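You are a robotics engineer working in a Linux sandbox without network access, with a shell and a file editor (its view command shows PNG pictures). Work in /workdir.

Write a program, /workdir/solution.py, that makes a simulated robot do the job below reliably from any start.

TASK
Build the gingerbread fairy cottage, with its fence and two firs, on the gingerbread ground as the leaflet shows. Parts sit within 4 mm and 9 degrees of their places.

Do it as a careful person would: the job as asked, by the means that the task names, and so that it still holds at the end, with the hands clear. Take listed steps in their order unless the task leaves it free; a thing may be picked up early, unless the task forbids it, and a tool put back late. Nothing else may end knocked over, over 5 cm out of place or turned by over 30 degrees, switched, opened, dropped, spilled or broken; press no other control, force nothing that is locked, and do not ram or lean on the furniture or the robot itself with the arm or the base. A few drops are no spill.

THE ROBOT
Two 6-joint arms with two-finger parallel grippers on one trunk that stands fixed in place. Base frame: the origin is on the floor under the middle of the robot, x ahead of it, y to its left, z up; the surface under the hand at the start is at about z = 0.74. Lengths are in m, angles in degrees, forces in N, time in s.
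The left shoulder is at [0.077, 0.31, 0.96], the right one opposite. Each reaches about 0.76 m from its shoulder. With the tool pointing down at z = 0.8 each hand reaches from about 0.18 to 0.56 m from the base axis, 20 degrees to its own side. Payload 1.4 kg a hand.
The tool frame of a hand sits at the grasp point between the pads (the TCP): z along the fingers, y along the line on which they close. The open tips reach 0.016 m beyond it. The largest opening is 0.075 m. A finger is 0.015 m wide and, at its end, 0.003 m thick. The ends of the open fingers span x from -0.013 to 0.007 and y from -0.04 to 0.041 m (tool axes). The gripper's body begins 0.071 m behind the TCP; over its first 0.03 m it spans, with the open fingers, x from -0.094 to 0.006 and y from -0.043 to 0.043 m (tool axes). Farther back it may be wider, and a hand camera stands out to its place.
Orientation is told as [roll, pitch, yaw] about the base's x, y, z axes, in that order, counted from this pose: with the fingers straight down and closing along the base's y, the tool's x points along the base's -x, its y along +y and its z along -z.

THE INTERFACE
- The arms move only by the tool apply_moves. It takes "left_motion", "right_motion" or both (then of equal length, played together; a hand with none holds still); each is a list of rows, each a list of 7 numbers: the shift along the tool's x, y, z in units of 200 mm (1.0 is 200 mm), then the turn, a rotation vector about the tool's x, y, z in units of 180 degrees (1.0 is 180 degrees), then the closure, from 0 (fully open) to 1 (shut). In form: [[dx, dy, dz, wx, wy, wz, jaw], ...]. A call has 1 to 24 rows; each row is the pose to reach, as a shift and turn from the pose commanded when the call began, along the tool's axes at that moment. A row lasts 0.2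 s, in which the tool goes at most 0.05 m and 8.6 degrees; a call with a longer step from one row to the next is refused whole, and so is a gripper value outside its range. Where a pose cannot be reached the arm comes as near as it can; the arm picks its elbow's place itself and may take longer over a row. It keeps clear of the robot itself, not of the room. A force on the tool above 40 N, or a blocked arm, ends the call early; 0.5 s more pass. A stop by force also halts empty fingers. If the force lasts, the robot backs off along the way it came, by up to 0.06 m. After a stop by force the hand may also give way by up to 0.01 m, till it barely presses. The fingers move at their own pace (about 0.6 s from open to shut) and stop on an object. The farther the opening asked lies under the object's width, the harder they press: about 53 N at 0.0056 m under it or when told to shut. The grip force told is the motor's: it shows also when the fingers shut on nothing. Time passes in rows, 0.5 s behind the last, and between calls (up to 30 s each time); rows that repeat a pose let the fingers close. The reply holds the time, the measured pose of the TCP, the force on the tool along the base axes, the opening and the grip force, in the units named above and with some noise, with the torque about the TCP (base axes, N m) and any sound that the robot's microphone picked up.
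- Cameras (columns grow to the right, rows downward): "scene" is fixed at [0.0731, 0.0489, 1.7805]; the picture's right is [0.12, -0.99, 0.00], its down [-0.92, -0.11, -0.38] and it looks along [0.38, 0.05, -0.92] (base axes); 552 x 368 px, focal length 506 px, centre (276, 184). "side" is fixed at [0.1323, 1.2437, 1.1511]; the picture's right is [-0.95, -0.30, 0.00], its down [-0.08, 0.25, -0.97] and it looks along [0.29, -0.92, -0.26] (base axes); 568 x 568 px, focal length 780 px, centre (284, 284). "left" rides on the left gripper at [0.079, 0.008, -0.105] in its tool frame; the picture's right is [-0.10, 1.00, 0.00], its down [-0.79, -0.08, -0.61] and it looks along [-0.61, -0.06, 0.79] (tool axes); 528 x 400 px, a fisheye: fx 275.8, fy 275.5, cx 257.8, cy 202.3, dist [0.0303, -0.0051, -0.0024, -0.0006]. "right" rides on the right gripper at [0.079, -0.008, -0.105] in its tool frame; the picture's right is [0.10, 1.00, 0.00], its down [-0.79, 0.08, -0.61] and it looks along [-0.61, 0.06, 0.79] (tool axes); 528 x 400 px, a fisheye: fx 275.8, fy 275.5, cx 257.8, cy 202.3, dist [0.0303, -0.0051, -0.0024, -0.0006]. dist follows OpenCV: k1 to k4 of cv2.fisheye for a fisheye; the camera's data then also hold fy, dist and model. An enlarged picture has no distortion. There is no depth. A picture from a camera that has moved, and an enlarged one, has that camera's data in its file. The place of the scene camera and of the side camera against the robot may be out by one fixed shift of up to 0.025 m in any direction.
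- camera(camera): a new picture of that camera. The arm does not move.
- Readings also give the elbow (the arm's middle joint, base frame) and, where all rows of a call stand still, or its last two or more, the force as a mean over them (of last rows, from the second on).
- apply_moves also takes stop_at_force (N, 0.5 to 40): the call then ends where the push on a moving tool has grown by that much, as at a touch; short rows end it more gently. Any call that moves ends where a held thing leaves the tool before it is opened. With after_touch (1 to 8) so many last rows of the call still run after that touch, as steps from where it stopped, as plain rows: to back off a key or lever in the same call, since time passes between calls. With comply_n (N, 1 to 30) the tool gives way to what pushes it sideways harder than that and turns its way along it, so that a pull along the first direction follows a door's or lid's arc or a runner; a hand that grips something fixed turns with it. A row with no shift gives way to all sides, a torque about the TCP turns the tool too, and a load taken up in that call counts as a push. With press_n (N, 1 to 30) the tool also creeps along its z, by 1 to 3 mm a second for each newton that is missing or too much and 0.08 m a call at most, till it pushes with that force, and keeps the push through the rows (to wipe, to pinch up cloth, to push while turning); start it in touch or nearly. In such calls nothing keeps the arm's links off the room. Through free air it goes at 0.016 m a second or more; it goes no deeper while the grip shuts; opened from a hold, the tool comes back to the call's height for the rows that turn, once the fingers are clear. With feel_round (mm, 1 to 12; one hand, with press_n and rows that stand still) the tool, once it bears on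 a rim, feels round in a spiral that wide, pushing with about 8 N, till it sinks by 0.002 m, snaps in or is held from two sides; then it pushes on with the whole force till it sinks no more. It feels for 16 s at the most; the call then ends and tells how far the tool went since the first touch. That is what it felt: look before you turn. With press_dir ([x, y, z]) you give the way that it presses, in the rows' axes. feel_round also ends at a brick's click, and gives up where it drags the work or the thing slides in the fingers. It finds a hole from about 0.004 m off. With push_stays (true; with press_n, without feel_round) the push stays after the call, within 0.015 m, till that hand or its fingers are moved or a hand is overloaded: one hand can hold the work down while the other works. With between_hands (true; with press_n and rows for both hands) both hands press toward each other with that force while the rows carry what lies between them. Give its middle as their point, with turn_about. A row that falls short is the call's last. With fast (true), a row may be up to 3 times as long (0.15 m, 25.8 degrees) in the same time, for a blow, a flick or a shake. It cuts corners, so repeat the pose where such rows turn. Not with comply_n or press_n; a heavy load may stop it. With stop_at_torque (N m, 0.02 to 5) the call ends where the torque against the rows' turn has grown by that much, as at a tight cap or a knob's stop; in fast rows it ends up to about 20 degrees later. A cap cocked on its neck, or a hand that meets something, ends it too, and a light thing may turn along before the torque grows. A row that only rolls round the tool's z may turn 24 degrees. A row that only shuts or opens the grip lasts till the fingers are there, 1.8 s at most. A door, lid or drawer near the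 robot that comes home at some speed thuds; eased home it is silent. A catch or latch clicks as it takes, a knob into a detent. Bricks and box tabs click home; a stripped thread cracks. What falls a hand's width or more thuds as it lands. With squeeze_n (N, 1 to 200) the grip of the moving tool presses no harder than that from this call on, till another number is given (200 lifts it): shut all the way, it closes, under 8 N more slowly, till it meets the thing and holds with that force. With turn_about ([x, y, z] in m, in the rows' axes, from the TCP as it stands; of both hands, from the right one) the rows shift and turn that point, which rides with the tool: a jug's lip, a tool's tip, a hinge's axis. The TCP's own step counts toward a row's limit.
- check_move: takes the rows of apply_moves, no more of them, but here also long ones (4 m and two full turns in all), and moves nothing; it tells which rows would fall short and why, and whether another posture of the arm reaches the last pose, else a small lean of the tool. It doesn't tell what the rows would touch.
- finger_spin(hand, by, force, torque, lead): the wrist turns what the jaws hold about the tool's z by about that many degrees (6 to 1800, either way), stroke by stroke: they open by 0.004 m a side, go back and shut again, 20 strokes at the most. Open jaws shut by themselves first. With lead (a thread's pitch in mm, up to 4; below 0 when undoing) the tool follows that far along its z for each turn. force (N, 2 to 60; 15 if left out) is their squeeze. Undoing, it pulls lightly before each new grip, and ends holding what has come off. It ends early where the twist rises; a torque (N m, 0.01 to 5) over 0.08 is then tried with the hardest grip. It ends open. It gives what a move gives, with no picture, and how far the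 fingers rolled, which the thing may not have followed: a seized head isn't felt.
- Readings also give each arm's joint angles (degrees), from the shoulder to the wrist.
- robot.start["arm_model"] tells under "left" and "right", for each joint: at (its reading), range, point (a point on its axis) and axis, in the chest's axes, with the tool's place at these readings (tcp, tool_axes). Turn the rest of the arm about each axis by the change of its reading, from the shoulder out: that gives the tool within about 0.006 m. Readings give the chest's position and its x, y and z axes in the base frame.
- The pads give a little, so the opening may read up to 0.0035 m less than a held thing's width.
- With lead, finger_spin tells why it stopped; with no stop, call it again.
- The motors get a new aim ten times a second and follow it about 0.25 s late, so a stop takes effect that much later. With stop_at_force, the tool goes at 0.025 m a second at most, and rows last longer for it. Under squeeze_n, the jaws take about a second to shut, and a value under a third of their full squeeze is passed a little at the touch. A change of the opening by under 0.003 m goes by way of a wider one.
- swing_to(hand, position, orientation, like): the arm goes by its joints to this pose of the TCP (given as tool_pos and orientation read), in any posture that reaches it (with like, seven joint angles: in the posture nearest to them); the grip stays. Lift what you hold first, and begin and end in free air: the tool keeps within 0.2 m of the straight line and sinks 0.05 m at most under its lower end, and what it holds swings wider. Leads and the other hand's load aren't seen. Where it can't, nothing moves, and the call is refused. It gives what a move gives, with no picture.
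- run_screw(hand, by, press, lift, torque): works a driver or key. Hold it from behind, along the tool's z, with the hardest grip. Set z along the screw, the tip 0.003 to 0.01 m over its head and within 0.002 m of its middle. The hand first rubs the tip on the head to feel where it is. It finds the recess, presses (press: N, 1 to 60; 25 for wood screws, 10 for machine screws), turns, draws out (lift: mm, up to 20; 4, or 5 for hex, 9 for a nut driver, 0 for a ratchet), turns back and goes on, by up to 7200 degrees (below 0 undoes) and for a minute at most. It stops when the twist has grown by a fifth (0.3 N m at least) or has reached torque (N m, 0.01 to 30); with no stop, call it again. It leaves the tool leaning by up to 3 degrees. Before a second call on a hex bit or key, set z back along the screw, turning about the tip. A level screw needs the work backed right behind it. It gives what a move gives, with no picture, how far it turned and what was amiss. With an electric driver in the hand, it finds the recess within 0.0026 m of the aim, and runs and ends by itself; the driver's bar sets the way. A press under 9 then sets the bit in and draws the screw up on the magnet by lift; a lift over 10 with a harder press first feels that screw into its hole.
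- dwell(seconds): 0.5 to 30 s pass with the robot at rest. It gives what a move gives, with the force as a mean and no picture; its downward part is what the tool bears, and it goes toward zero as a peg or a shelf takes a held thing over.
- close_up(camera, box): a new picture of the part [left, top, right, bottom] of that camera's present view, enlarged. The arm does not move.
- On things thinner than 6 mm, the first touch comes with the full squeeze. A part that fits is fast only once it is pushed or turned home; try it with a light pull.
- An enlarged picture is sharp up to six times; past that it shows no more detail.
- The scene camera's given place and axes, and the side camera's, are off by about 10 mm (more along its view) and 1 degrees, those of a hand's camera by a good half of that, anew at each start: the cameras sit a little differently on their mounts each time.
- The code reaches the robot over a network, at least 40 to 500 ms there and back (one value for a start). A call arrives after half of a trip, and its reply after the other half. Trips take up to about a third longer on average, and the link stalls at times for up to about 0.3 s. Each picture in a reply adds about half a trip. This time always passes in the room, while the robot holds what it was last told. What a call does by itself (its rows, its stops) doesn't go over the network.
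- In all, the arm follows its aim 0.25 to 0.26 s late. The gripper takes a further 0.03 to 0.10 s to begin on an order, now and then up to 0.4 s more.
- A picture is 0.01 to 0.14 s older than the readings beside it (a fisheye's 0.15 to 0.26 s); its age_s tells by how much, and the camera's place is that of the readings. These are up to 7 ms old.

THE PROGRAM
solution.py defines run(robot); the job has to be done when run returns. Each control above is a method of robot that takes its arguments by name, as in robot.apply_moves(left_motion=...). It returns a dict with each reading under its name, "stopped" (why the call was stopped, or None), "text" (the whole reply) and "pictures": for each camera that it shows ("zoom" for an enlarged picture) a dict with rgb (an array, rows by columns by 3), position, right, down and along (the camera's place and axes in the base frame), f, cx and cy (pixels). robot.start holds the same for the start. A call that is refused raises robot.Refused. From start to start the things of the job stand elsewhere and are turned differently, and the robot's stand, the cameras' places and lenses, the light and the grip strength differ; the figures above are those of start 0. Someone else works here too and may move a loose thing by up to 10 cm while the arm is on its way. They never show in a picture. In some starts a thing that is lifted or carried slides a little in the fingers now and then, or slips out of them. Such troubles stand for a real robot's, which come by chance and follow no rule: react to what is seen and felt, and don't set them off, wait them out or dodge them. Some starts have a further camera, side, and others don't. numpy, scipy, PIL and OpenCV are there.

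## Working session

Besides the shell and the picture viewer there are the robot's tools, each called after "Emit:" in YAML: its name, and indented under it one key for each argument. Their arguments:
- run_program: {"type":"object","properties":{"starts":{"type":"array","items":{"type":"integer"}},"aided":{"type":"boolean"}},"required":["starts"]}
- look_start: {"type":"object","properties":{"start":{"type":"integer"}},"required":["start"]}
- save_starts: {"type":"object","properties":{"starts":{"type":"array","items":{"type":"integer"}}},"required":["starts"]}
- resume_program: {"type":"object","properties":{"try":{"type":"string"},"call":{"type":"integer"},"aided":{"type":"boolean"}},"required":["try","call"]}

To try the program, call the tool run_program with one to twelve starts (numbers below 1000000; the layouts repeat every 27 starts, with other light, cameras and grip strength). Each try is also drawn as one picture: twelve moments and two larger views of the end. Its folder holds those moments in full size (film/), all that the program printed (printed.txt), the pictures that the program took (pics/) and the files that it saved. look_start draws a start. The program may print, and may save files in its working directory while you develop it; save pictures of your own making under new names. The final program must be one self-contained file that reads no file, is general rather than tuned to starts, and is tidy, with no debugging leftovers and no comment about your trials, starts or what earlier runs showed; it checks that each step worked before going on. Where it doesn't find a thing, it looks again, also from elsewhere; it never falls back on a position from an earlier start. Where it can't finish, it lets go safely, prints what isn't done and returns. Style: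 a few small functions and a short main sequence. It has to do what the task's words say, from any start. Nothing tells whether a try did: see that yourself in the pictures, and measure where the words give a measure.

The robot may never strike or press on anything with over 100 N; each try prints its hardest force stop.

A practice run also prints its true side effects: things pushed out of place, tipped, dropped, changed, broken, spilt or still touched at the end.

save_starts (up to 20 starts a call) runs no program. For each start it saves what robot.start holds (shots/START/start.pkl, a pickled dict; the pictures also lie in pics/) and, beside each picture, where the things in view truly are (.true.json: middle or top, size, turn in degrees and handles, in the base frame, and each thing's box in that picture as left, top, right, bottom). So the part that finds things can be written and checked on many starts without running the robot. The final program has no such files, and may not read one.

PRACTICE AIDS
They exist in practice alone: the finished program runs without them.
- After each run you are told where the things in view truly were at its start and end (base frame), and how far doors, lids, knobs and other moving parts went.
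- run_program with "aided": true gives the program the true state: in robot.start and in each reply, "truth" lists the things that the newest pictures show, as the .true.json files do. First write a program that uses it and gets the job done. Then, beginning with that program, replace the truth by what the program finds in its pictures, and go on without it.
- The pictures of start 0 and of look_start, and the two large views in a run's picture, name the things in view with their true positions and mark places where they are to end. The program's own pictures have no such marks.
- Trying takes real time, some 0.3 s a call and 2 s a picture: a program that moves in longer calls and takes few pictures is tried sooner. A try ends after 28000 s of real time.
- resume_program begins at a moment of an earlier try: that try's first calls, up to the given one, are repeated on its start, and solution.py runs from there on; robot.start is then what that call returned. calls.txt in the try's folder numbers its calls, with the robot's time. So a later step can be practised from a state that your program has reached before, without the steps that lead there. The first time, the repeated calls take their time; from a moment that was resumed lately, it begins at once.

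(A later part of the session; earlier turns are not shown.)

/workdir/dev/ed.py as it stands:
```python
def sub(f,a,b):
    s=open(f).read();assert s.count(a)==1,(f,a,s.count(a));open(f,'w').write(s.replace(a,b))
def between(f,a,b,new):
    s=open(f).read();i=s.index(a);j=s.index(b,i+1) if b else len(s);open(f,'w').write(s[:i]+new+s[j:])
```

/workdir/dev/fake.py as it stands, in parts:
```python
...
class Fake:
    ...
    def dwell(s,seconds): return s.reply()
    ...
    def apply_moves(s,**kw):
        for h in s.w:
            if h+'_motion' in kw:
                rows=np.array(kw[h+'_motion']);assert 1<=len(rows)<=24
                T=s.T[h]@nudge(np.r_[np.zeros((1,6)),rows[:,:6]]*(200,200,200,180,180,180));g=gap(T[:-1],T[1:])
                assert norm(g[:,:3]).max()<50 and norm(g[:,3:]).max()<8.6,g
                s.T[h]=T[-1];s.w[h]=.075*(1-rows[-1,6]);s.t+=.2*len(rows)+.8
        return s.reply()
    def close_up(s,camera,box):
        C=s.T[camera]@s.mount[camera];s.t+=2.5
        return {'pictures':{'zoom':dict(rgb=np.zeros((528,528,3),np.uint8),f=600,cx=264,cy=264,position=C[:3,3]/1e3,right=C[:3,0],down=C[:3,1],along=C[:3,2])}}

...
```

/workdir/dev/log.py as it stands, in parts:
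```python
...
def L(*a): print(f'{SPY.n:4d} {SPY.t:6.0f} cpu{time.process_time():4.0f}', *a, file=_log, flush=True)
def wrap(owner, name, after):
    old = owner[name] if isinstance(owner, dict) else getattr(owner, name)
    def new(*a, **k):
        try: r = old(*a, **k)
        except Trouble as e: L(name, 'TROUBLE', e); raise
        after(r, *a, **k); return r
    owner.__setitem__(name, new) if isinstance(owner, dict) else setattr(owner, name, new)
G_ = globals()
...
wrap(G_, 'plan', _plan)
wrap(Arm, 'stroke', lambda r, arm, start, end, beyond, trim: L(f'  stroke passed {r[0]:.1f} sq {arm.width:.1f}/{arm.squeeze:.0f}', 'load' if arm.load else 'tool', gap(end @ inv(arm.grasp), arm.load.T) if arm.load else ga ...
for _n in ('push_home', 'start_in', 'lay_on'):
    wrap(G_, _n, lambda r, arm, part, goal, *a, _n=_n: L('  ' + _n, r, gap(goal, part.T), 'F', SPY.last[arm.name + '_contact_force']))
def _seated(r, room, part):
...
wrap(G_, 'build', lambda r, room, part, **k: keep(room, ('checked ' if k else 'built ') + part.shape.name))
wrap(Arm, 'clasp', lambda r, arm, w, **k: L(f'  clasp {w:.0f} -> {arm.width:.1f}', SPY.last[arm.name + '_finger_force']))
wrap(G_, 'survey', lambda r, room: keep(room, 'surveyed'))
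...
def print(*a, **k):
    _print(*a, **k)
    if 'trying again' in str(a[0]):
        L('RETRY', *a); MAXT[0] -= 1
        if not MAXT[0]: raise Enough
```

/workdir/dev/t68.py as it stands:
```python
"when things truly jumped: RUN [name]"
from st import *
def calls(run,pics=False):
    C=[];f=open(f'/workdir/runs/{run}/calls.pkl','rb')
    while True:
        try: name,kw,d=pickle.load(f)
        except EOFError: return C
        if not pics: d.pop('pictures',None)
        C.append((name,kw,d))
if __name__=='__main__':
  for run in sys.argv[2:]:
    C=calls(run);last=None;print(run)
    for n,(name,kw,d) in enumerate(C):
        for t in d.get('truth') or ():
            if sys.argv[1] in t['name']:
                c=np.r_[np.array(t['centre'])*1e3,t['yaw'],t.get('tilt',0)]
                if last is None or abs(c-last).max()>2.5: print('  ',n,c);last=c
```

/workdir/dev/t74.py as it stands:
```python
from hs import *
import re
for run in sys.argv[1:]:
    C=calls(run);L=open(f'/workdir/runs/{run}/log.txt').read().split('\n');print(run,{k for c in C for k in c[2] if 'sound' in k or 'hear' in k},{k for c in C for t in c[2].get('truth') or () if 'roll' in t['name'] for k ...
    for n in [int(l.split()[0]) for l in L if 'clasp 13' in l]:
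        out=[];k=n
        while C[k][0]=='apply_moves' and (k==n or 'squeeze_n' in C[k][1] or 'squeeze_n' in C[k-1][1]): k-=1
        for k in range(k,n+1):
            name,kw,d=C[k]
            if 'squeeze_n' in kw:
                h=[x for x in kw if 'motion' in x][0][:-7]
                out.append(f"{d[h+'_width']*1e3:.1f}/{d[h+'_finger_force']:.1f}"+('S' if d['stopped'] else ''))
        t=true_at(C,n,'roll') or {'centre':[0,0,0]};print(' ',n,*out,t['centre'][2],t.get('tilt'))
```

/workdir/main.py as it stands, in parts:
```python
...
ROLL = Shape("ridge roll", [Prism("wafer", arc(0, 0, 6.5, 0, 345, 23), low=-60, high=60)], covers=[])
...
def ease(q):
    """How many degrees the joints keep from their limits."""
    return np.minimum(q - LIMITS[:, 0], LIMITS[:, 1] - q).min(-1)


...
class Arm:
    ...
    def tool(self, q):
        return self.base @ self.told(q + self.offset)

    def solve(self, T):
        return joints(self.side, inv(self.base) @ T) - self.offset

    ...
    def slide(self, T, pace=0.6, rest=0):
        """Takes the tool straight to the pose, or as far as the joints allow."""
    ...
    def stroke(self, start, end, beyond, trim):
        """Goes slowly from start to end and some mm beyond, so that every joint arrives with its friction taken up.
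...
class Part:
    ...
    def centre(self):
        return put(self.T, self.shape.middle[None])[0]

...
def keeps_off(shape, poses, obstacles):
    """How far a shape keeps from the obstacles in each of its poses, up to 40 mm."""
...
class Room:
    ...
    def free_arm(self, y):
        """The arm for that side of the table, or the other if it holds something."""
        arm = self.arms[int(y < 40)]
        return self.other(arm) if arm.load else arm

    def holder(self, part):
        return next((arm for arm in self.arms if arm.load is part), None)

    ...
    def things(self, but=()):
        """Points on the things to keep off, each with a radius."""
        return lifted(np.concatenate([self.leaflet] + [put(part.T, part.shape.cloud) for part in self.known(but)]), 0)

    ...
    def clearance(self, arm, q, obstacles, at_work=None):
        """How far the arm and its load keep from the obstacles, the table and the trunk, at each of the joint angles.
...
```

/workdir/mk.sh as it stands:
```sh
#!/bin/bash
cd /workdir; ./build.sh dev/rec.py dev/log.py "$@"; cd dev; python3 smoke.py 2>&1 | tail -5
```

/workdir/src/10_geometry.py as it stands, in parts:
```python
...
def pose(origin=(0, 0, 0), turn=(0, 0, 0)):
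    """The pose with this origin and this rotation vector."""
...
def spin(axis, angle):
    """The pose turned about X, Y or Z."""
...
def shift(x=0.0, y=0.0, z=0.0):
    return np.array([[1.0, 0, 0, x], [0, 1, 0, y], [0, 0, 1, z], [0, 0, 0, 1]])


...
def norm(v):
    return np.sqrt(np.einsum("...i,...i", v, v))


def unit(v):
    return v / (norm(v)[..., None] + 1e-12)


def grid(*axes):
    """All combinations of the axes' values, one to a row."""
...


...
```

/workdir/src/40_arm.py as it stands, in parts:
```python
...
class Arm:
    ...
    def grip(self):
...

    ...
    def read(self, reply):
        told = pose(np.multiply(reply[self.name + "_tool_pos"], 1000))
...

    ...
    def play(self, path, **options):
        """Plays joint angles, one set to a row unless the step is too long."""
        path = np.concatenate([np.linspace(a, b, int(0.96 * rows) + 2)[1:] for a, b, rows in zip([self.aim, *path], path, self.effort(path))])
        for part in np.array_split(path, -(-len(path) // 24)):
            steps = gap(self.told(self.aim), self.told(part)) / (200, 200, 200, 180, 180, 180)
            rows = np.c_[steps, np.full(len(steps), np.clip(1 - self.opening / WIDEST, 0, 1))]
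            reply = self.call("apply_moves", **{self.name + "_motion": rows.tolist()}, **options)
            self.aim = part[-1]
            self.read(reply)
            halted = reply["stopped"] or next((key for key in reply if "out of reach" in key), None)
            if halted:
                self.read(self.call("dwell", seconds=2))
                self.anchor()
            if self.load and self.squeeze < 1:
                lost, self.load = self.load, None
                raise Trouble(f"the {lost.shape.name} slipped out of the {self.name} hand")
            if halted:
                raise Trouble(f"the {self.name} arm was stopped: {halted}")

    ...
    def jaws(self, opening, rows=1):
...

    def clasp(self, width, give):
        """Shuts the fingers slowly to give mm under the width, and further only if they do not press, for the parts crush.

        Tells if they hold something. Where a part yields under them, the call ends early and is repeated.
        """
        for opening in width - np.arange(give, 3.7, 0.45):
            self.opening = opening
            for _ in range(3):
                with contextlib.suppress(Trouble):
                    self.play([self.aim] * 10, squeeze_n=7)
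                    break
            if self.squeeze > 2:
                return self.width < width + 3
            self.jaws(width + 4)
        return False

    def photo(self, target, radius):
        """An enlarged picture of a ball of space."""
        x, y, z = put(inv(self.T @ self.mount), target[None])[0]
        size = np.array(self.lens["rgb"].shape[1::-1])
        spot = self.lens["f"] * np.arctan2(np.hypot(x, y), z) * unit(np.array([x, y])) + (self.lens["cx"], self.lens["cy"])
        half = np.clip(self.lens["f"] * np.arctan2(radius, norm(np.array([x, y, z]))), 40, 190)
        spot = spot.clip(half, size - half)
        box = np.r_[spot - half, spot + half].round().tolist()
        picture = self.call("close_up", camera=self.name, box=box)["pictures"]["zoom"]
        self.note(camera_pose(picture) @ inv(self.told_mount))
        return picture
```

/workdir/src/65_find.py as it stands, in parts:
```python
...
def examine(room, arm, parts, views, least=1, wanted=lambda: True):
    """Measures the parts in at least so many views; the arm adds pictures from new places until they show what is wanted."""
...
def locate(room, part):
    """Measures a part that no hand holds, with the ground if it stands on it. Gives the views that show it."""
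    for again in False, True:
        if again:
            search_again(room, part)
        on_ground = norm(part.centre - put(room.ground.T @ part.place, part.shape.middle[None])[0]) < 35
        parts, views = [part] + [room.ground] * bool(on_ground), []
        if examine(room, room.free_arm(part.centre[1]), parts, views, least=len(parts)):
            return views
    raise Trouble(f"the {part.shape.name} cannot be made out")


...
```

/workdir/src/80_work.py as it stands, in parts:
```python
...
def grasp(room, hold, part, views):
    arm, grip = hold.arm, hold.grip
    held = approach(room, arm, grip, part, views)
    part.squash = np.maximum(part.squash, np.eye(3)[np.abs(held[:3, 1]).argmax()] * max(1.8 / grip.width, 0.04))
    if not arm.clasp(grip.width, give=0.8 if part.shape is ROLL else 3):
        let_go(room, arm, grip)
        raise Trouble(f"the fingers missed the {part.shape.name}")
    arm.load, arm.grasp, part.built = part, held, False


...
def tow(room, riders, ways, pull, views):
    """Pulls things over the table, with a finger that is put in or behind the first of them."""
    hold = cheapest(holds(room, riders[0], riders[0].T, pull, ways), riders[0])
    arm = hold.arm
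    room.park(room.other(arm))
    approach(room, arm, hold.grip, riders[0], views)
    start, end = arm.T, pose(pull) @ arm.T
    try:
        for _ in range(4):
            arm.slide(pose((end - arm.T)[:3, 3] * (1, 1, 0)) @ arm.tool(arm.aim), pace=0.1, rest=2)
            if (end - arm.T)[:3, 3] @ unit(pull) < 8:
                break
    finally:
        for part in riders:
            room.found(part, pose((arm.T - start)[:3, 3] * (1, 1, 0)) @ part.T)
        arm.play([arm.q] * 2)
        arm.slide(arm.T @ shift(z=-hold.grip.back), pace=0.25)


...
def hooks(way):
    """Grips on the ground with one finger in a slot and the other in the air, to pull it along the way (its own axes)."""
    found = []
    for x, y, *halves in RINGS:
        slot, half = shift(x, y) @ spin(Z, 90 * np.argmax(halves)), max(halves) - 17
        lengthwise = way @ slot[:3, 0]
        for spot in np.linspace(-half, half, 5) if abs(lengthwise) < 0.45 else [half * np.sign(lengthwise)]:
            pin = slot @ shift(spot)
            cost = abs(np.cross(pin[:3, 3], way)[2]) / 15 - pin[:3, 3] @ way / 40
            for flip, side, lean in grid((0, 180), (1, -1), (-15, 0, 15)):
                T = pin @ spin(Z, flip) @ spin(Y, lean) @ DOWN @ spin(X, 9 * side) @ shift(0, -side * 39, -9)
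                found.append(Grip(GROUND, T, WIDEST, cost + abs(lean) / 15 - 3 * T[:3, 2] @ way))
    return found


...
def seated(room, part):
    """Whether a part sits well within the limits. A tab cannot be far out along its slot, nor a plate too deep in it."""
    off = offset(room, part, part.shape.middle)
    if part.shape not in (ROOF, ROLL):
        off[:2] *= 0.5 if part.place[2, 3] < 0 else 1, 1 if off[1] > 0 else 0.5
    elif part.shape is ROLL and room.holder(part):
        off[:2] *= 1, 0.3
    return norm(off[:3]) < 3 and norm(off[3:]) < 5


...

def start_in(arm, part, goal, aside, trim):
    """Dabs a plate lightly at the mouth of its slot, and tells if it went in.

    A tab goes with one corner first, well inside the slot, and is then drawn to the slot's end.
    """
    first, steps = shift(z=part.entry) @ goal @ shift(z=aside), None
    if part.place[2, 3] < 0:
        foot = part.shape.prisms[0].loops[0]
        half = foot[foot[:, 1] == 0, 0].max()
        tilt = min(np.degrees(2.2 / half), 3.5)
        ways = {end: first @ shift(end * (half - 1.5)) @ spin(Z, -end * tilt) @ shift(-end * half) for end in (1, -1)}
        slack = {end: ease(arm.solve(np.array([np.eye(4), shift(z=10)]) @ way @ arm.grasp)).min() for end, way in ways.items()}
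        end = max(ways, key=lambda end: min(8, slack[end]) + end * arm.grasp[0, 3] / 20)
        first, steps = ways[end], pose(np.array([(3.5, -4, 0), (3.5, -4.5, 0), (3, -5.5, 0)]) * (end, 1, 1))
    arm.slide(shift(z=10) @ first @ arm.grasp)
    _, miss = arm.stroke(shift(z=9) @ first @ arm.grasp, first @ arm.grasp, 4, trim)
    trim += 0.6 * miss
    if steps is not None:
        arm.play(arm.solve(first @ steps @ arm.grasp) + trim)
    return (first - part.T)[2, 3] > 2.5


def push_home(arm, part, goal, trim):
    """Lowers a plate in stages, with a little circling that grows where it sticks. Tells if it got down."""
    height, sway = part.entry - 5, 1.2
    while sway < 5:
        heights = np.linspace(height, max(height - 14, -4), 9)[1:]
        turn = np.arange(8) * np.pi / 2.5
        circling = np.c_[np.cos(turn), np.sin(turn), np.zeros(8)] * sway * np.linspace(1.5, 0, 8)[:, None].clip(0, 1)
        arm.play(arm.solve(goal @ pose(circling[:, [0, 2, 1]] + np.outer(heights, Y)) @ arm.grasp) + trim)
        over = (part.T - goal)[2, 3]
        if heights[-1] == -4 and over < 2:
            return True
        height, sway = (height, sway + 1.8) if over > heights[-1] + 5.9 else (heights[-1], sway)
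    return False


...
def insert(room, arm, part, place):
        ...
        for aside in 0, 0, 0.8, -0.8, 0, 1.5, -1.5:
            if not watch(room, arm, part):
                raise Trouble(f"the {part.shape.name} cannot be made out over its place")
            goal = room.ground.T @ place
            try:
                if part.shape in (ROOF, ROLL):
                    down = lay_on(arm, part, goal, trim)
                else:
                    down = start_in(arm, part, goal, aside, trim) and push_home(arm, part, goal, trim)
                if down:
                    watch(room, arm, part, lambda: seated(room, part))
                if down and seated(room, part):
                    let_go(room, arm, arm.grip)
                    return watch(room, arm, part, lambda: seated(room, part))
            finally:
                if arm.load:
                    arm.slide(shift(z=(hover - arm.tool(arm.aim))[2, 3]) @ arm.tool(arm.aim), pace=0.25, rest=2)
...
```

```bash
cd /workdir/dev && python t74.py 026_start13 026_start2 026_start3 026_start4 026_start6 026_start8 029_start31 029_start40 2>&1 | cut -c1-220; python - <<'EOF'
from hs import *
for run,ns in (('026_start13',(100,)),('026_start8',(99,389)),('026_start2',(93,)),('026_start4',(118,)),('029_start40',(103,))):
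    C=calls(run)
    for n in ns:
        print(run)
        for k in range(n-4,n+3):
            name,kw,d=C[k];h=[x for x in kw if 'motion' in x]
            if h: h=h[0][:-7];print('   ',k,d['t'],len(kw[h+'_motion']),round(75*(1-kw[h+'_motion'][-1][-1]),1),kw.get('squeeze_n'),d[h+'_width'],d[h+'_finger_force'],d['stopped'])
            else: print('   ',k,name)
EOF
```

```text
026_start13 set() {'centre', 'foot_top_z', 'tilt', 'yaw', 'size', 'name'}
  100 10.2/1.1 0.746 8
  116 9.8/1.0 0.745 87
  129 10.3/0.2 0.745 67
  146 9.3/2.5 0.745 34
026_start2 {'heard'} {'centre', 'foot_top_z', 'tilt', 'yaw', 'size', 'name'}
  93 10.2/6.0 0.747 11
  571 9.7/6.3 0.747 122
  594 9.2/5.0 0.865 122
026_start3 set() {'centre', 'foot_top_z', 'tilt', 'yaw', 'size', 'name'}
  708 9.7/8.3 0.746 7
026_start4 set() {'centre', 'foot_top_z', 'tilt', 'yaw', 'size', 'name'}
  118 10.4/5.5 0.747 20
026_start6 set() {'centre', 'foot_top_z', 'tilt', 'yaw', 'size', 'name'}
  358 9.8/6.1 0.747 126
026_start8 set() {'centre', 'foot_top_z', 'tilt', 'yaw', 'size', 'name'}
  99 9.4/2.6 0.761 19
  389 9.5/7.4 0.746 48
  428 10.0/3.8 0.745 97
  472 10.1/0.1 0.886 78
  489 9.4/1.6 0.886 56
029_start31 set() {'centre', 'foot_top_z', 'tilt', 'yaw', 'size', 'name'}
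  137 12.1/0.7 11.4/2.0 10.9/0.1 11.3/0.0 11.2/0.0 10.8/0.0 10.7/0.1 0.746 11
  238 11.4/0.1 10.8/0.0 10.6/0.0 11.5/0.1 10.6/2.4 0.744 87
  551 12.6/0.3 11.4/1.5 10.8/2.6 0.744 100
  611 11.9/0.3 13.2/0.1 10.8/0.1 10.2/1.1 10.4/0.0 8.3/1.9 10.2/0.3 0.885 147
  640 12.6/0.1 11.4/0.8 11.4/0.1 10.4/1.0 10.3/0.7 9.5/1.3 9.7/0.4 0.885 146
  668 12.0/0.3 11.6/0.3 11.0/1.3 10.0/0.6 9.4/0.2 10.9/0.5 13.0/2.5 0.886 161
  698 12.2/0.8 11.6/0.3 11.1/0.1 9.6/0.5 9.6/0.4 10.7/0.0 9.8/0.1 0.885 149
  718 11.8/0.6 13.1/1.6 12.5/2.7 0.886 160
  748 12.5/1.0 13.2/0.1 11.2/0.1 10.0/0.1 10.3/0.0 10.2/0.0 10.4/0.1 0.886 155
  777 12.7/1.1 12.7/1.1 11.6/0.0 10.8/0.2 9.5/0.2 9.7/0.3 9.2/0.1 0.885 148
029_start40 set() {'centre', 'foot_top_z', 'tilt', 'yaw', 'size', 'name'}
  103 12.2/1.1 11.6/1.3 11.1/2.7 0.747 9
  402 12.7/0.7 13.5/0.0 11.6/1.7 11.3/0.7 10.8/1.2 9.6/0.6 10.5/0.0 0.746 11
  430 11.6/0.2 11.5/0.0 10.5/0.0 10.7/0.1 10.1/0.1 10.8/0.1 10.7/0.1 0.746 11
  457 12.4/0.0 12.3/0.1 11.6/0.6 11.6/0.2 10.3/1.3 10.1/0.3 8.8/3.1 0.747 13
026_start13
    96 268.2 12 25.0 None 0.0252 0.0 None
    97 270.7 8 9.7 7 0.0129 0.1 stopped in row 5 (left hand): the held thing left the tool; the commanded pose is now the measured one
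    98 dwell
    99 swing_to
    100 277.0 8 9.7 7 0.0102 1.1 None
    101 278.0 1 9.7 None 0.0102 1.3 None
    102 279.9 4 17.0 None 0.017 0.1 None
026_start8
    95 275.8 12 25.0 None 0.0244 0.0 None
    96 279.1 8 9.7 7 0.0125 4.9 stopped in row 8 (right hand): the held thing left the tool; the commanded pose is now the measured one
    97 dwell
    98 swing_to
    99 285.4 8 9.7 7 0.0094 2.6 None
    100 287.2 5 9.7 None 0.0094 2.4 None
    101 295.3 7 9.7 None 0.0094 1.3 None
026_start8
    385 close_up
    386 930.1 3 25.0 None 0.0251 0.0 None
    387 931.5 3 25.0 None 0.0251 0.2 None
    388 934.8 12 25.0 None 0.0251 0.1 None
    389 938.6 8 9.7 7 0.0095 7.4 None
    390 940.4 5 9.7 None 0.0095 6.8 None
    391 944.6 12 9.7 None 0.0095 6.9 None
026_start2
    89 close_up
    90 227.2 2 25.0 None 0.0252 0.0 None
    91 228.4 3 25.0 None 0.0252 0.1 None
    92 231.4 12 25.0 None 0.0252 0.0 None
    93 234.6 8 9.7 7 0.0102 6.0 None
    94 236.2 5 9.7 None 0.0102 5.9 None
    95 241.7 5 9.7 None 0.0102 6.2 None
026_start4
    114 close_up
    115 325.2 2 25.0 None 0.0248 0.1 None
    116 326.5 3 25.0 None 0.0248 0.1 None
    117 329.7 12 25.0 None 0.0248 0.0 None
    118 333.0 8 9.7 7 0.0104 5.5 None
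    119 334.8 5 9.7 None 0.0104 6.1 None
    120 344.0 13 9.7 None 0.0104 5.5 None
029_start40
    99 281.1 10 12.2 7 0.0122 1.1 None
    100 282.2 1 17.0 None 0.0173 0.0 None
    101 285.0 10 11.8 7 0.0116 1.3 None
    102 286.1 1 17.0 None 0.0167 0.5 None
    103 288.9 10 11.3 7 0.0111 2.7 None
    104 290.7 5 11.3 None 0.0111 2.3 None
    105 297.1 7 11.3 None 0.0111 2.7 None
```

```bash
cd /workdir && cat > solution.py <<'EOF'
def run(robot):
    def go(op, rows, **k):
        r = robot.apply_moves(right_motion=[[0, 0, 0, 0, 0, 0, 1 - op / 75]] * rows, **k)
        return f"{r['right_width'] * 1e3:.1f}/{r['right_finger_force']:.1f}" + ('S' if r['stopped'] else '') + f"({r['t']:.1f})"
    def dw(t):
        r = robot.dwell(seconds=t); return f"{r['right_width'] * 1e3:.1f}/{r['right_finger_force']:.1f}"
    for o in 0, 0, 0, 0, 0, 0:
        print(o, go(o, 1, squeeze_n=1), dw(.5), dw(.5), dw(1), dw(5), go(25, 2))
EOF
```

```text
(no output)
```

Emit:
resume_program:
  try: "029_start35"
  call: 88

```text
start 35: the program ran to its end; ended at 294 s after 36 calls; force stops 0; side effects: none; picture: runs/033_start35/film.png
truly, at the start (base frame, m): gingerbread ground middle [0.476, 0.065, 0.751], turned -93.0 degrees; doorway gable middle [0.515, 0.381, 0.811], turned -100.0 degrees; window gable middle [0.564, 0.373, 0.811], turned -100.0 degrees; cottage door middle [0.476, -0.213, 0.775], turned -100.0 degrees; cottage fence middle [0.46, -0.308, 0.771], turned -100.0 degrees; cottage wall middle [0.412, 0.399, 0.776], turned -100.0 degrees; forked fir half middle [0.524, -0.231, 0.788], turned -100.0 degrees; pointed fir half middle [0.573, -0.239, 0.792], turned -100.0 degrees; cottage wall middle [0.461, 0.391, 0.776], turned -100.0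 degrees; forked fir half middle [0.506, -0.333, 0.788], turned -100.0 degrees; pointed fir half middle [0.555, -0.342, 0.792], turned -100.0 degrees; cottage roof middle [0.284, 0.369, 0.76], turned -155.0 degrees; cottage roof middle [0.255, 0.217, 0.76], turned -176.0 degrees; wafer ridge roll middle [0.289, -0.143, 0.761], turned -78.0 degrees; moss brownie middle [0.338, -0.48, 0.758], turned -90.0 degrees; marble roof board middle [0.284, 0.331, 0.744], turned -91.0 degrees
truly, at the end (base frame, m): gingerbread ground middle [0.476, 0.065, 0.751], turned -93.0 degrees; doorway gable middle [0.515, 0.381, 0.811], turned -100.0 degrees; window gable middle [0.564, 0.373, 0.811], turned -100.0 degrees; cottage door middle [0.476, -0.213, 0.775], turned -100.0 degrees; cottage fence middle [0.46, -0.308, 0.771], turned -100.0 degrees; cottage wall middle [0.412, 0.399, 0.776], turned -100.0 degrees; forked fir half middle [0.524, -0.231, 0.788], turned -100.0 degrees; pointed fir half middle [0.573, -0.239, 0.792], turned -100.0 degrees; cottage wall middle [0.461, 0.391, 0.776], turned -100.0 degrees; forked fir half middle [0.506, -0.333, 0.788], turned -100.0 degrees; pointed fir half middle [0.555, -0.342, 0.792], turned -100.0 degrees; cottage roof middle [0.284, 0.369, 0.76], turned -155.0 degrees; cottage roof middle [0.255, 0.217, 0.76], turned -176.0 degrees; wafer ridge roll middle [0.291, -0.144, 0.761], turned -61.0 degrees; marble wafer board middle [0.282, -0.192, 0.748], turned -79.0 degrees; fir drying rack middle [0.515, -0.282, 0.749], turned -100.0 degrees
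0 11.0/3.0(221.9) 11.0/3.1 11.0/3.0 11.0/3.8 11.0/3.1 24.8/0.0(232.5)
0 12.0/1.3(234.1) 12.0/1.2 12.0/0.5 12.0/0.7 12.0/0.5 25.0/0.1(244.8)
0 12.1/0.2(246.4) 12.1/0.9 12.1/1.1 12.1/1.2 12.1/0.9 25.3/0.1(257.0)
0 12.1/0.2(258.7) 12.1/0.5 12.1/1.1 12.1/0.3 12.1/0.6 25.1/0.1(269.3)
0 12.6/1.3(271.2) 12.6/1.4 12.6/1.2 12.6/0.8 12.6/2.0 24.4/0.1(281.8)
0 12.8/1.5(283.3) 12.8/1.0 12.8/1.2 12.8/1.4 12.8/0.8 24.6/0.1(294.0)
```

```bash
cd /workdir && cat > solution.py <<'EOF'
def run(robot):
    def go(op, rows, **k):
        r = robot.apply_moves(right_motion=[[0, 0, z / 200, 0, 0, 0, 1 - op / 75] for z in rows], **k)
        return f"{r['right_width'] * 1e3:.1f}/{r['right_finger_force']:.1f}" + ('S' if r['stopped'] else '')
    def dw(t):
        r = robot.dwell(seconds=t); return f"{r['right_width'] * 1e3:.1f}/{r['right_finger_force']:.1f}"
    def pic():
        r = robot.close_up(camera='right', box=[198, 130, 338, 270])
        return [(t['centre'], t['yaw']) for t in r['truth'] if 'roll' in t['name']]
    for f in 3, 3, 3, 2, 2, 4, 4, 3:
        print(f, go(0, [0], squeeze_n=f), dw(1), go(0, [-5, -10, -20, -30]), dw(3), pic(), go(0, [10, 20, 25, 30, 30]), go(25, [0, 0]))
EOF
```

```text
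(no output)
```

Emit:
resume_program:
  try: "029_start35"
  call: 88
  aided: true

```text
start 35: the program ran to its end; ended at 313 s after 56 calls; force stops 0; side effects: hut ridge broken; picture: runs/034_start35/film.png
truly, at the start (base frame, m): gingerbread ground middle [0.476, 0.065, 0.751], turned -93.0 degrees; doorway gable middle [0.515, 0.381, 0.811], turned -100.0 degrees; window gable middle [0.564, 0.373, 0.811], turned -100.0 degrees; cottage door middle [0.476, -0.213, 0.775], turned -100.0 degrees; cottage fence middle [0.46, -0.308, 0.771], turned -100.0 degrees; cottage wall middle [0.412, 0.399, 0.776], turned -100.0 degrees; forked fir half middle [0.524, -0.231, 0.788], turned -100.0 degrees; pointed fir half middle [0.573, -0.239, 0.792], turned -100.0 degrees; cottage wall middle [0.461, 0.391, 0.776], turned -100.0 degrees; forked fir half middle [0.506, -0.333, 0.788], turned -100.0 degrees; pointed fir half middle [0.555, -0.342, 0.792], turned -100.0 degrees; cottage roof middle [0.284, 0.369, 0.76], turned -155.0 degrees; cottage roof middle [0.255, 0.217, 0.76], turned -176.0 degrees; wafer ridge roll middle [0.289, -0.143, 0.761], turned -78.0 degrees; moss brownie middle [0.338, -0.48, 0.758], turned -90.0 degrees; marble roof board middle [0.284, 0.331, 0.744], turned -91.0 degrees
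truly, at the end (base frame, m): gingerbread ground middle [0.476, 0.065, 0.751], turned -93.0 degrees; doorway gable middle [0.515, 0.381, 0.811], turned -100.0 degrees; window gable middle [0.564, 0.373, 0.811], turned -100.0 degrees; cottage door middle [0.476, -0.213, 0.775], turned -100.0 degrees; cottage fence middle [0.46, -0.308, 0.771], turned -100.0 degrees; cottage wall middle [0.412, 0.399, 0.776], turned -100.0 degrees; forked fir half middle [0.524, -0.231, 0.788], turned -100.0 degrees; pointed fir half middle [0.573, -0.239, 0.792], turned -100.0 degrees; cottage wall middle [0.461, 0.391, 0.776], turned -100.0 degrees; forked fir half middle [0.506, -0.333, 0.788], turned -100.0 degrees; pointed fir half middle [0.555, -0.342, 0.792], turned -100.0 degrees; cottage roof middle [0.284, 0.369, 0.76], turned -155.0 degrees; cottage roof middle [0.255, 0.217, 0.76], turned -176.0 degrees; wafer ridge roll middle [0.3, -0.141, 0.759], turned -73.0 degrees; marble wafer board middle [0.282, -0.192, 0.748], turned -79.0 degrees; fir drying rack middle [0.515, -0.282, 0.749], turned -100.0 degrees
3 11.0/3.0 11.0/3.1 11.0/3.0 11.0/3.1 [([0.289, -0.144, 0.789], -74.0)] 11.0/3.4 24.8/0.7
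3 10.7/3.8 10.7/3.7 10.7/3.8 10.7/3.5 [([0.291, -0.144, 0.788], -72.0)] 10.7/4.2 24.8/0.0
3 9.3/9.1 4.7/6.9 4.7/7.1 4.7/7.3 [([0.292, -0.144, 0.788], -71.0)] 4.7/7.3 24.9/0.2
2 3.8/56.8 5.2/6.1 5.2/6.4 5.2/5.9 [([0.294, -0.143, 0.788], -72.0)] 5.2/6.2 24.8/0.0
2 3.6/57.1 4.8/6.8 4.8/6.6 4.8/6.5 [([0.296, -0.142, 0.788], -72.0)] 4.8/6.9 25.2/0.1
4 3.9/23.5 3.9/23.9 3.9/23.5 3.9/23.6 [([0.297, -0.142, 0.786], -72.0)] 3.9/23.5 25.0/0.1
4 4.7/7.1 4.7/7.3 4.7/7.0 4.7/7.1 [([0.298, -0.143, 0.787], -71.0)] 4.7/7.4 24.7/0.0
3 3.7/57.1 4.5/6.9 4.5/7.2 4.5/7.2 [([0.299, -0.142, 0.787], -73.0)] 4.5/7.7 24.9/0.0
```

```bash
cd /workdir && cat > solution.py <<'EOF'
def run(robot):
    def go(op, rows, **k):
        r = robot.apply_moves(right_motion=[[0, 0, z / 200, 0, 0, 0, 1 - op / 75] for z in rows], **k)
        return f"{r['right_width'] * 1e3:.1f}/{r['right_finger_force']:.1f}" + ('S' if r['stopped'] else '')
    def dw(t):
        r = robot.dwell(seconds=t); return f"{r['right_width'] * 1e3:.1f}/{r['right_finger_force']:.1f}"
    def pic():
        r = robot.close_up(camera='right', box=[198, 130, 338, 270])
        return [(t['centre'][2], t['yaw']) for t in r['truth'] if 'roll' in t['name']]
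    for f in 2, 2, 2, 2, 2, 2, 2, 2, 3, 3, 3, 3, 3, 3, 1, 1, 1:
        print(f, go(9.5, [0], squeeze_n=f), dw(1), go(9.5, [-5, -10, -20]), dw(1), pic(), go(9.5, [10, 15, 20, 20]), go(25, [0, 0]))
EOF
```

```text
(no output)
```

Emit:
resume_program:
  try: "029_start35"
  call: 88
  aided: true

```text
start 35: the program ran to its end; ended at 373 s after 119 calls; force stops 0; side effects: hut rest is still touched; picture: runs/035_start35/film.png
truly, at the start (base frame, m): gingerbread ground middle [0.476, 0.065, 0.751], turned -93.0 degrees; doorway gable middle [0.515, 0.381, 0.811], turned -100.0 degrees; window gable middle [0.564, 0.373, 0.811], turned -100.0 degrees; cottage door middle [0.476, -0.213, 0.775], turned -100.0 degrees; cottage fence middle [0.46, -0.308, 0.771], turned -100.0 degrees; cottage wall middle [0.412, 0.399, 0.776], turned -100.0 degrees; forked fir half middle [0.524, -0.231, 0.788], turned -100.0 degrees; pointed fir half middle [0.573, -0.239, 0.792], turned -100.0 degrees; cottage wall middle [0.461, 0.391, 0.776], turned -100.0 degrees; forked fir half middle [0.506, -0.333, 0.788], turned -100.0 degrees; pointed fir half middle [0.555, -0.342, 0.792], turned -100.0 degrees; cottage roof middle [0.284, 0.369, 0.76], turned -155.0 degrees; cottage roof middle [0.255, 0.217, 0.76], turned -176.0 degrees; wafer ridge roll middle [0.289, -0.143, 0.761], turned -78.0 degrees; moss brownie middle [0.338, -0.48, 0.758], turned -90.0 degrees; marble roof board middle [0.284, 0.331, 0.744], turned -91.0 degrees
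truly, at the end (base frame, m): gingerbread ground middle [0.476, 0.065, 0.751], turned -93.0 degrees; doorway gable middle [0.515, 0.381, 0.811], turned -100.0 degrees; window gable middle [0.564, 0.373, 0.811], turned -100.0 degrees; cottage door middle [0.476, -0.213, 0.775], turned -100.0 degrees; cottage fence middle [0.46, -0.308, 0.771], turned -100.0 degrees; cottage wall middle [0.412, 0.399, 0.776], turned -100.0 degrees; forked fir half middle [0.524, -0.231, 0.788], turned -100.0 degrees; pointed fir half middle [0.573, -0.239, 0.792], turned -100.0 degrees; cottage wall middle [0.461, 0.391, 0.776], turned -100.0 degrees; forked fir half middle [0.506, -0.333, 0.788], turned -100.0 degrees; pointed fir half middle [0.555, -0.342, 0.792], turned -100.0 degrees; cottage roof middle [0.284, 0.369, 0.76], turned -155.0 degrees; cottage roof middle [0.255, 0.217, 0.76], turned -176.0 degrees; wafer ridge roll middle [0.301, -0.142, 0.759], turned -78.0 degrees; marble wafer board middle [0.283, -0.191, 0.748], turned -79.0 degrees; fir drying rack middle [0.515, -0.282, 0.749], turned -100.0 degrees
2 11.0/2.9 11.0/3.1 11.0/3.0 11.0/3.4 [(0.779, -74.0)] 11.0/2.9 24.8/0.5
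2 10.6/4.1 10.6/4.1 10.6/4.1 10.6/3.6 [(0.777, -79.0)] 10.6/3.4 24.7/0.1
2 10.0/5.2 10.0/5.5 10.0/5.4 10.0/4.8 [(0.777, -78.0)] 10.0/5.4 25.3/0.1
2 10.1/7.2 10.1/7.2 10.1/7.1 10.1/7.2 [(0.778, -78.0)] 10.1/6.2 25.1/0.1
2 11.7/2.1 11.7/2.0 11.7/2.1 11.7/1.3 [(0.777, -78.0)] 11.7/2.0 24.6/0.1
2 9.9/5.5 9.9/5.5 9.9/5.4 9.9/6.2 [(0.777, -78.0)] 9.9/5.8 24.9/0.1
2 10.0/7.9 9.5/6.7 9.5/7.2 9.5/7.3 [(0.777, -79.0)] 9.5/7.5 24.6/0.0
2 9.2/8.5 9.2/7.3 9.2/8.2S 9.2/7.9 [(0.759, -77.0)] 9.4/8.0 25.0/0.0
3 10.9/3.6 10.8/2.5 10.6/2.5 10.6/2.2 [(0.766, -78.0)] 10.6/2.4 24.4/0.0
3 10.1/4.8 10.0/4.4 10.0/4.1 9.7/3.9 [(0.766, -78.0)] 9.8/4.0 24.9/0.0
3 11.1/3.9 9.3/7.1 9.2/6.4 9.2/6.4 [(0.766, -78.0)] 9.2/6.9 25.5/0.1
3 10.8/2.5 10.8/2.4 10.8/2.8 10.8/3.1 [(0.765, -78.0)] 9.7/2.4S 24.8/0.2
3 8.8/7.8 9.7/2.4 9.7/2.4 9.7/3.0 [(0.776, -78.0)] 9.7/2.9 24.9/0.0
3 9.7/2.7 9.6/2.4 9.6/2.9S 9.6/2.9 [(0.759, -78.0)] 9.7/2.3 24.2/0.1
1 12.8/1.8 12.7/1.2 9.1/3.6 9.1/4.5 [(0.759, -79.0)] 9.3/3.9 25.2/0.0
1 10.7/3.1 10.7/2.8 10.7/2.5 10.6/2.5 [(0.759, -79.0)] 10.5/0.7 25.4/0.0
1 13.1/0.8 13.0/0.1 9.1/4.6 9.1/4.8 [(0.759, -79.0)] 9.1/4.7 25.1/0.1
```

```bash
cd /workdir
cat > dev/e1.py <<'EOF'
exec(open('dev/ed.py').read())
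f='src/40_arm.py'
between(f,'    def clasp(','    def photo(','''    def clasp(self, width, force):
        """Shuts the fingers gently and only a little beyond the width, for the parts crush. Tells if they hold something.

        Where a part yields under them, the call ends early and is repeated.
        """
        for opening in width - 3, width - 3.6:
            self.opening = opening
            for _ in range(3):
                with contextlib.suppress(Trouble):
                    self.play([self.aim] * 10, squeeze_n=force)
                    break
            if self.squeeze > 0.3 * force:
                return self.width < width + 3
            self.jaws(width + 6)
        return False

''')
sub(f,'if self.load and self.squeeze < 1:','if self.load and self.squeeze < (1 if halted else 0.4):')
f='src/80_work.py'
sub(f,'arm.clasp(grip.width, give=0.8 if part.shape is ROLL else 3)','arm.clasp(*((12.5, 2) if part.shape is ROLL else (grip.width, 7)))')
sub('dev/log.py',"lambda r, arm, w, **k: L(f'  clasp","lambda r, arm, w, f: L(f'  clasp")
sub(f,'''    elif part.shape is ROLL and room.holder(part):
        off[:2] *= 1, 0.3
''','''    elif part.shape is ROLL:
        off[:2] *= (1, 0.3) if room.holder(part) else 0.5
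''')
sub(f,'A tab cannot be far out along its slot, nor a plate too deep in it."""','''A tab cannot be far out along its slot, nor a plate too deep in it,
    and the roll finds the ridge's groove by itself.
    """''')
sub('src/65_find.py','''        if examine(room, room.free_arm(part.centre[1]), parts, views, least=len(parts)):
            return views
''','''        arm = room.free_arm(part.centre[1])
        if examine(room, arm, parts, views, least=len(parts)):
            if on_ground and not seated(room, part):  # a second opinion, before a hand is laid on the cottage
                examine(room, arm, parts, views, least=len(views) + 1)
            return views
''')
EOF
python dev/e1.py; ./build.sh none; cd dev; python - <<'EOF'
from hs import *
import re
for run in '029_start27','029_start29','029_start30','029_start31','029_start35','029_start40':
    C=calls(run);L=open(f'/workdir/runs/{run}/log.txt').read().split('\n')
    for l in [l for l in L if 'towed' in l][:3]:
        n=int(l.split()[0]);print(run,l[:110])
        for k in range(n-6,n-1):
            name,kw,d=C[k];h=[x for x in kw if 'motion' in x]
            if h:
                h=h[0][:-7];print('    ',k,len(kw[h+'_motion']),np.array(kw[h+'_motion'][-1][:3])*200,np.array(d[h+'_tool_pos'])*1e3,d[h+'_orientation'],d[h+'_contact_force'],d[h+'_joint angles'])
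EOF
```

```text
029_start27  129    412 cpu 258 towed ground [-51.1   0.    0. ] [351.   58.  753.5] [array([ 0.5,  0.4, -0.1, -0. ,  0.1,
     123 2 [ 3.3 -0.   1.6] [314.  105.9 809.4] [12.0, 12.3, -9.4] [3.9, 3.8, -0.3] [47.9, 55.9, 0.0, 65.3, 55.1, 73.3, 59.1]
     124 3 [ 1.2 -0.7 19.9] [311.6 111.9 796.8] [12.7, 11.9, -9.4] [-0.2, -0.1, 0.5] [48.5, 56.8, 0.0, 66.6, 51.9, 73.3, 59.9]
     125 12 [ 0.9 -2.  16.3] [307.4 115.3 781.3] [13.1, 12.0, -9.1] [-0.9, -1.1, 1.4] [49.1, 58.1, 0.0, 67.8, 49.0, 73.1, 60.3]
     126 16 [50.5 -9.5  8.3] [280.4 121.2 783.4] [15.7, 7.9, -9.2] [6.4, 0.7, 1.6] [52.8, 50.5, 0.0, 81.5, 37.5, 75.9, 64.4]
     127 9 [23.4 -9.3  3. ] [256.3 120.1 783.8] [16.1, 7.4, -9.3] [6.0, 1.8, 0.7] [55.3, 46.8, 0.0, 88.4, 33.0, 76.7, 67.1]
029_start29   99    306 cpu 198 towed ground [-180.5  -60.     0. ] [231.2  80.5 753.7] [array([-0. ,  0.2,  0.3, -0.2,  0
     93 3 [ 0.4  0.1 20. ] [468.4 112.5 793.9] [-10.4, -0.8, 6.2] [0.0, -0.1, 0.5] [18.9, 52.5, 0.0, 71.9, 50.4, 80.9, 25.5]
     94 12 [ 1.4  0.9 16.2] [467.  110.6 776.3] [-10.1, -0.6, 6.1] [0.3, 0.3, 0.8] [19.3, 54.3, 0.0, 72.8, 48.0, 81.2, 25.7]
     95 24 [ 95.7 -21.    2.5] [408.9  83.2 780.1] [-10.3, -8.0, 6.8] [8.6, 1.5, 2.2] [26.8, 39.3, 0.0, 99.2, 29.1, 85.8, 33.3]
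     96 23 [ 92.1 -20.1   2.4] [322.4  47.7 782.9] [-11.5, -8.4, 7.2] [6.1, 1.4, 4.5] [38.0, 28.8, 0.0, 117.0, 20.2, 87.8, 44.6]
     97 12 [37.4  4.8 -1. ] [241.   49.8 775.5] [-10.1, 1.2, 6.2] [-0.5, 1.1, 0.4] [43.9, 25.4, 0.0, 126.1, 21.5, 82.7, 50.7]
029_start30  124    346 cpu 139 towed ground [-110.8  -40.     0. ] [360.   79.8 753.5] [array([ 0.1,  0.6, -0.3,  0.4,  0
     118 3 [-0.2  0.8 20. ] [387.5  55.4 793.7] [-12.8, 15.3, 9.9] [0.1, 0.7, 0.7] [25.6, 52.2, 0.0, 77.4, 55.5, 70.8, 36.3]
     119 12 [ 0.9  0.9 15.9] [385.   51.9 779.5] [-12.8, 15.6, 9.8] [-1.4, 0.4, 3.0] [26.0, 53.8, 0.0, 77.9, 53.3, 70.5, 36.7]
     120 15 [60.5 -7.9 18.8] [348.1  32.9 778. ] [-13.0, 10.3, 9.6] [5.4, 0.9, 2.2] [31.7, 44.9, 0.0, 93.6, 40.5, 73.5, 42.6]
     121 15 [53.2 -6.8 16.7] [300.1  11.1 779.2] [-13.6, 10.2, 9.6] [5.9, 2.7, 5.1] [38.0, 39.3, 0.0, 103.8, 33.4, 73.4, 49.4]
     122 10 [26.8  5.2  6.8] [274.8   4.6 780.6] [-15.0, 10.0, 9.3] [6.5, 0.3, 3.8] [41.0, 35.8, 0.0, 110.1, 28.6, 72.9, 52.4]
029_start31   97    282 cpu  74 towed wall [-59.7  -5.7  -0. ] [499.3 377.4 776.8] [array([-0.1,  0.7, -0.3,  0.4,  0. , -
     91 3 [ 0.2  0.4 21. ] [557.9 382.3 813.3] [-0.4, -0.7, -86.1] [-1.4, 0.1, 0.6] [-4.6, 62.2, 0.0, 48.1, 70.1, 89.3, -90.7]
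     92 12 [ 0.1 -0.7 16.3] [556.1 382.7 795.3] [-0.9, -0.6, -86.0] [0.3, 0.5, 0.3] [-4.6, 63.3, 0.0, 50.2, 67.5, 89.4, -90.7]
     93 15 [ -0.8 -29.2   0.6] [542.1 381.5 793.7] [2.2, -0.6, -86.2] [3.7, 0.9, -0.2] [-4.6, 55.3, 0.0, 66.1, 56.5, 89.4, -90.8]
     94 14 [ -0.8 -30.5   0.6] [520.  379.2 800.7] [4.2, -0.4, -86.4] [4.0, 0.4, 0.7] [-4.5, 47.4, 0.0, 79.3, 49.1, 89.5, -90.9]
     95 11 [ -0.7 -23.4   0.5] [500.5 376.9 802.4] [5.0, -0.2, -86.5] [3.5, 1.1, 1.6] [-4.4, 42.4, 0.0, 88.0, 44.6, 89.7, -90.9]
029_start31  112    320 cpu  78 towed wall [-58.9  -5.5  -0. ] [454.8 372.3 776.3] [array([ 0.3,  0.4,  0.1, -0. ,  0.2,  
     106 2 [ 0.8 -0.4  0.7] [500.  391.5 834.7] [-9.6, 16.0, 91.2] [-1.5, -0.6, -0.5] [-23.5, 45.5, 0.0, 79.4, 52.1, 71.7, 69.5]
     107 4 [-0.4 -0.2 24.8] [506.7 385.9 812.3] [-9.8, 16.0, 91.1] [0.0, 0.2, 0.5] [-22.5, 48.2, 0.0, 80.0, 48.3, 71.7, 70.5]
     108 12 [-0.6  1.3 16.3] [508.2 381.3 796.9] [-9.4, 16.1, 91.2] [0.8, 0.1, 0.0] [-21.9, 50.0, 0.0, 80.6, 46.1, 71.7, 71.1]
     109 20 [ 4.2 58.2 -8. ] [467.5 378.3 800.1] [-13.2, 15.3, 90.6] [4.4, 0.3, 0.2] [-23.9, 39.6, 0.0, 99.4, 34.4, 70.9, 69.7]
     110 8 [ 2.2 17.9 -2.2] [451.2 376.2 800.5] [-13.6, 15.3, 90.6] [3.1, 0.6, 1.3] [-24.6, 36.6, 0.0, 104.6, 32.1, 70.7, 69.0]
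029_start31  257    709 cpu 191 towed ground [-102.5   20.     0. ] [414.1  65.2 752.6] [array([-0.1,  0.5, -0.1,  0.1, -0
     251 3 [ 0.   0.4 20. ] [407.5  64.8 791.7] [-10.1, -1.1, -92.0] [0.5, 0.5, 0.6] [36.4, 55.4, 0.0, 67.0, 65.4, 83.4, -56.2]
     252 12 [ 0.7 -0.3 16. ] [404.   65.3 775. ] [-10.6, -0.8, -92.1] [-2.2, 2.8, 0.9] [36.7, 56.8, 0.0, 68.5, 63.1, 83.4, -56.0]
     253 16 [  7.7 -48.1   8.8] [386.   66.2 773.6] [-3.9, -2.5, -92.6] [5.9, -1.2, -0.6] [39.0, 47.2, 0.0, 86.0, 48.4, 85.7, -53.8]
     254 16 [  8.6 -53.2   9.8] [337.5  71.8 775.4] [-2.6, -3.0, -92.8] [6.1, 0.1, 0.8] [42.9, 38.4, 0.0, 101.7, 40.0, 86.0, -49.9]
     255 12 [ 12.2 -35.8   6.6] [298.5  82.1 774.4] [-3.0, -3.4, -93.1] [4.7, -0.6, 0.5] [45.8, 32.5, 0.0, 112.4, 35.1, 85.5, -47.3]
029_start40  123    336 cpu 140 towed ground [-132.4  -40.     0. ] [385.9  50.  752.9] [array([ 0.1,  0.4, -0. , -0. ,  0
     117 3 [-0.5  0.7 20. ] [398.8  83.8 794.2] [-10.8, 0.5, -89.1] [-0.2, 0.5, 1.4] [35.2, 52.6, 0.0, 72.1, 64.4, 84.1, -54.3]
     118 12 [ 0.3 -0.  15.9] [396.3  84.7 777.8] [-11.1, 1.1, -89.4] [0.2, -0.4, 1.9] [35.4, 54.1, 0.0, 73.4, 62.1, 84.4, -54.3]
     119 17 [-20.  -71.   13.2] [348.9  64.4 776.3] [-5.9, 1.2, -89.4] [5.9, 0.6, -0.1] [42.7, 45.4, 0.0, 89.6, 50.1, 86.9, -46.8]
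     120 16 [-16.5 -58.4  10.6] [290.2  45.3 777.3] [-5.4, 1.2, -89.5] [5.1, 0.3, 0.6] [50.8, 40.1, 0.0, 99.2, 45.1, 86.6, -38.7]
     121 9 [  1.8 -24.3   4.7] [268.3  42.2 777.5] [-4.7, 0.3, -89.8] [5.6, 0.2, 1.2] [53.7, 37.1, 0.0, 104.2, 41.7, 86.4, -36.2]
```

```bash
cd /workdir && sed -n 1,92p src/10_geometry.py | grep -A6 "^def shift\|^def spin\|^def pose\|^def grid\|^def thin" | head -60; cat > dev/e1.py <<'EOF'
exec(open('dev/ed.py').read())
f='src/80_work.py'
sub(f,'''    start, end = arm.T, pose(pull) @ arm.T
    try:
        for _ in range(4):
            arm.slide(pose((end - arm.T)[:3, 3] * (1, 1, 0)) @ arm.tool(arm.aim), pace=0.1, rest=2)
            if (end - arm.T)[:3, 3] @ unit(pull) < 8:
                break
''','''    start, trim = arm.T, arm.aim - arm.q
    try:
        for along in np.arange(8, norm(pull) + 48, 12).clip(max=norm(pull)):
            goal = arm.solve(pose(along * unit(pull)) @ start)
            arm.play([np.clip(goal + trim, *LIMITS.T)] * 2)
            trim = np.clip(trim + 0.5 * (goal - arm.q), -12, 12)
            if (arm.T - start)[:3, 3] @ unit(pull) > norm(pull) - 4:
                break
''')
sub(f,'''    """Pulls things over the table, with a finger that is put in or behind the first of them."""''','''    """Pulls things over the table, with a finger that is put in or behind the first of them.

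    The soft joints are told more and more until they follow, so that the finger keeps its height and does not tip out.
    """''')
sub(f,'shift(0, -side * 39, -9)','shift(0, -side * 39, -7)')
between(f,'def start_in(','def push_home(','''def corner_first(part, mouth, end, lift):
    """Poses that put a tab into the mouth of its slot with one corner, draw that to the slot's end and lower the other one."""
    foot = part.shape.prisms[0].loops[0]
    half = foot[foot[:, 1] == 0, 0].max()
    return np.array([mouth @ shift(end * (half + along), -down) @ spin(Z, -end * np.degrees(share * lift / (2 * half))) @ shift(-end * half)
                     for along, down, share in ((-2, 0, 1), (3, 3.5, 1), (4, 3.5, 1), (4, 4.5, 0.6), (3, 5.5, 0.2))])


def start_in(room, arm, part, goal, aside, trim):
    """Dabs a plate lightly at the mouth of its slot, a tab with one corner first, and tells if it went in."""
    mouth, obstacles = shift(z=part.entry) @ goal @ shift(z=aside), room.things(but=[part])

    def merit(way):
        poses = corner_first(part, mouth, *way)
        q = arm.solve(np.r_[shift(z=10) @ poses[:1], poses] @ arm.grasp)
        space = min(room.clearance(arm, q, obstacles, arm.hand).min(), keeps_off(part.shape, poses[:1], obstacles)[0])
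        return min(ease(q).min(), 6) + 2 * min(space, 4) + way[1] + way[0] * arm.grasp[0, 3] / 20

    first, *steps = corner_first(part, mouth, *max(grid((1, -1), (5.5, 4, 2.5)), key=merit)) if part.place[2, 3] < 0 else [mouth]
    arm.slide(shift(z=10) @ first @ arm.grasp)
    _, miss = arm.stroke(shift(z=9) @ first @ arm.grasp, first @ arm.grasp, 3.5 if steps else 4, trim)
    trim += 0.6 * miss
    if steps:
        arm.play(arm.solve(np.array(steps) @ arm.grasp) + trim)
    return (mouth - part.T)[2, 3] > 2.5


''')
sub(f,'down = start_in(arm, part,','down = start_in(room, arm, part,')
sub('dev/log.py',"""    wrap(G_, _n, lambda r, arm, part, goal, *a, _n=_n: L(""","""    wrap(G_, _n, lambda r, *a, _n=_n: (lambda arm, part, goal, *_: L(""")
sub('dev/log.py',"""'F', SPY.last[arm.name + '_contact_force']))
def _seated""","""'F', SPY.last[arm.name + '_contact_force']))(*a[_n == 'start_in':]))
def _seated""")
EOF
python dev/e1.py; ./mk.sh; cat dev/smoke.py | head -40
```

```text
def pose(origin=(0, 0, 0), turn=(0, 0, 0)):
    """The pose with this origin and this rotation vector."""
    origin, turn = np.broadcast_arrays(np.asarray(origin, float), np.asarray(turn, float))
    T = np.zeros(origin.shape[:-1] + (4, 4))
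    axes = Rotation.from_rotvec(np.radians(turn).reshape(-1, 3)).as_matrix()
    T[..., :3, :3] = axes.reshape(origin.shape + (3,))
    T[..., :3, 3] = origin
--
def spin(axis, angle):
    """The pose turned about X, Y or Z."""
    angle = np.radians(angle)
    i, j = (axis.argmax() + 1) % 3, (axis.argmax() + 2) % 3
    T = np.zeros(np.shape(angle) + (4, 4)) + np.eye(4)
    T[..., i, i] = T[..., j, j] = np.cos(angle)
    T[..., j, i], T[..., i, j] = np.sin(angle), -np.sin(angle)
--
def shift(x=0.0, y=0.0, z=0.0):
    return np.array([[1.0, 0, 0, x], [0, 1, 0, y], [0, 0, 1, z], [0, 0, 0, 1]])


def nudge(six):
    """The pose for six numbers: a shift and a rotation vector."""
    return pose(six[..., :3], six[..., 3:])
--
def grid(*axes):
    """All combinations of the axes' values, one to a row."""
    return np.stack(np.meshgrid(*axes, indexing="ij"), -1).reshape(-1, len(axes))


def thin(rows, count):
    """At most about count of the rows, evenly spread."""
    return rows[::max(1, round(len(rows) / count))]


end t=47 calls=17 cpu=3 built=0 
"runs solution.py on blank pictures until it gives up"
from fake import *
import os;os.chdir('/tmp');import solution
F=Fake(9);F.start['truth']=[];old=F.close_up
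def cu(**k):
    if F.t>40: raise solution.Enough
    return old(**k)
F.close_up=cu;solution.run(F)
```

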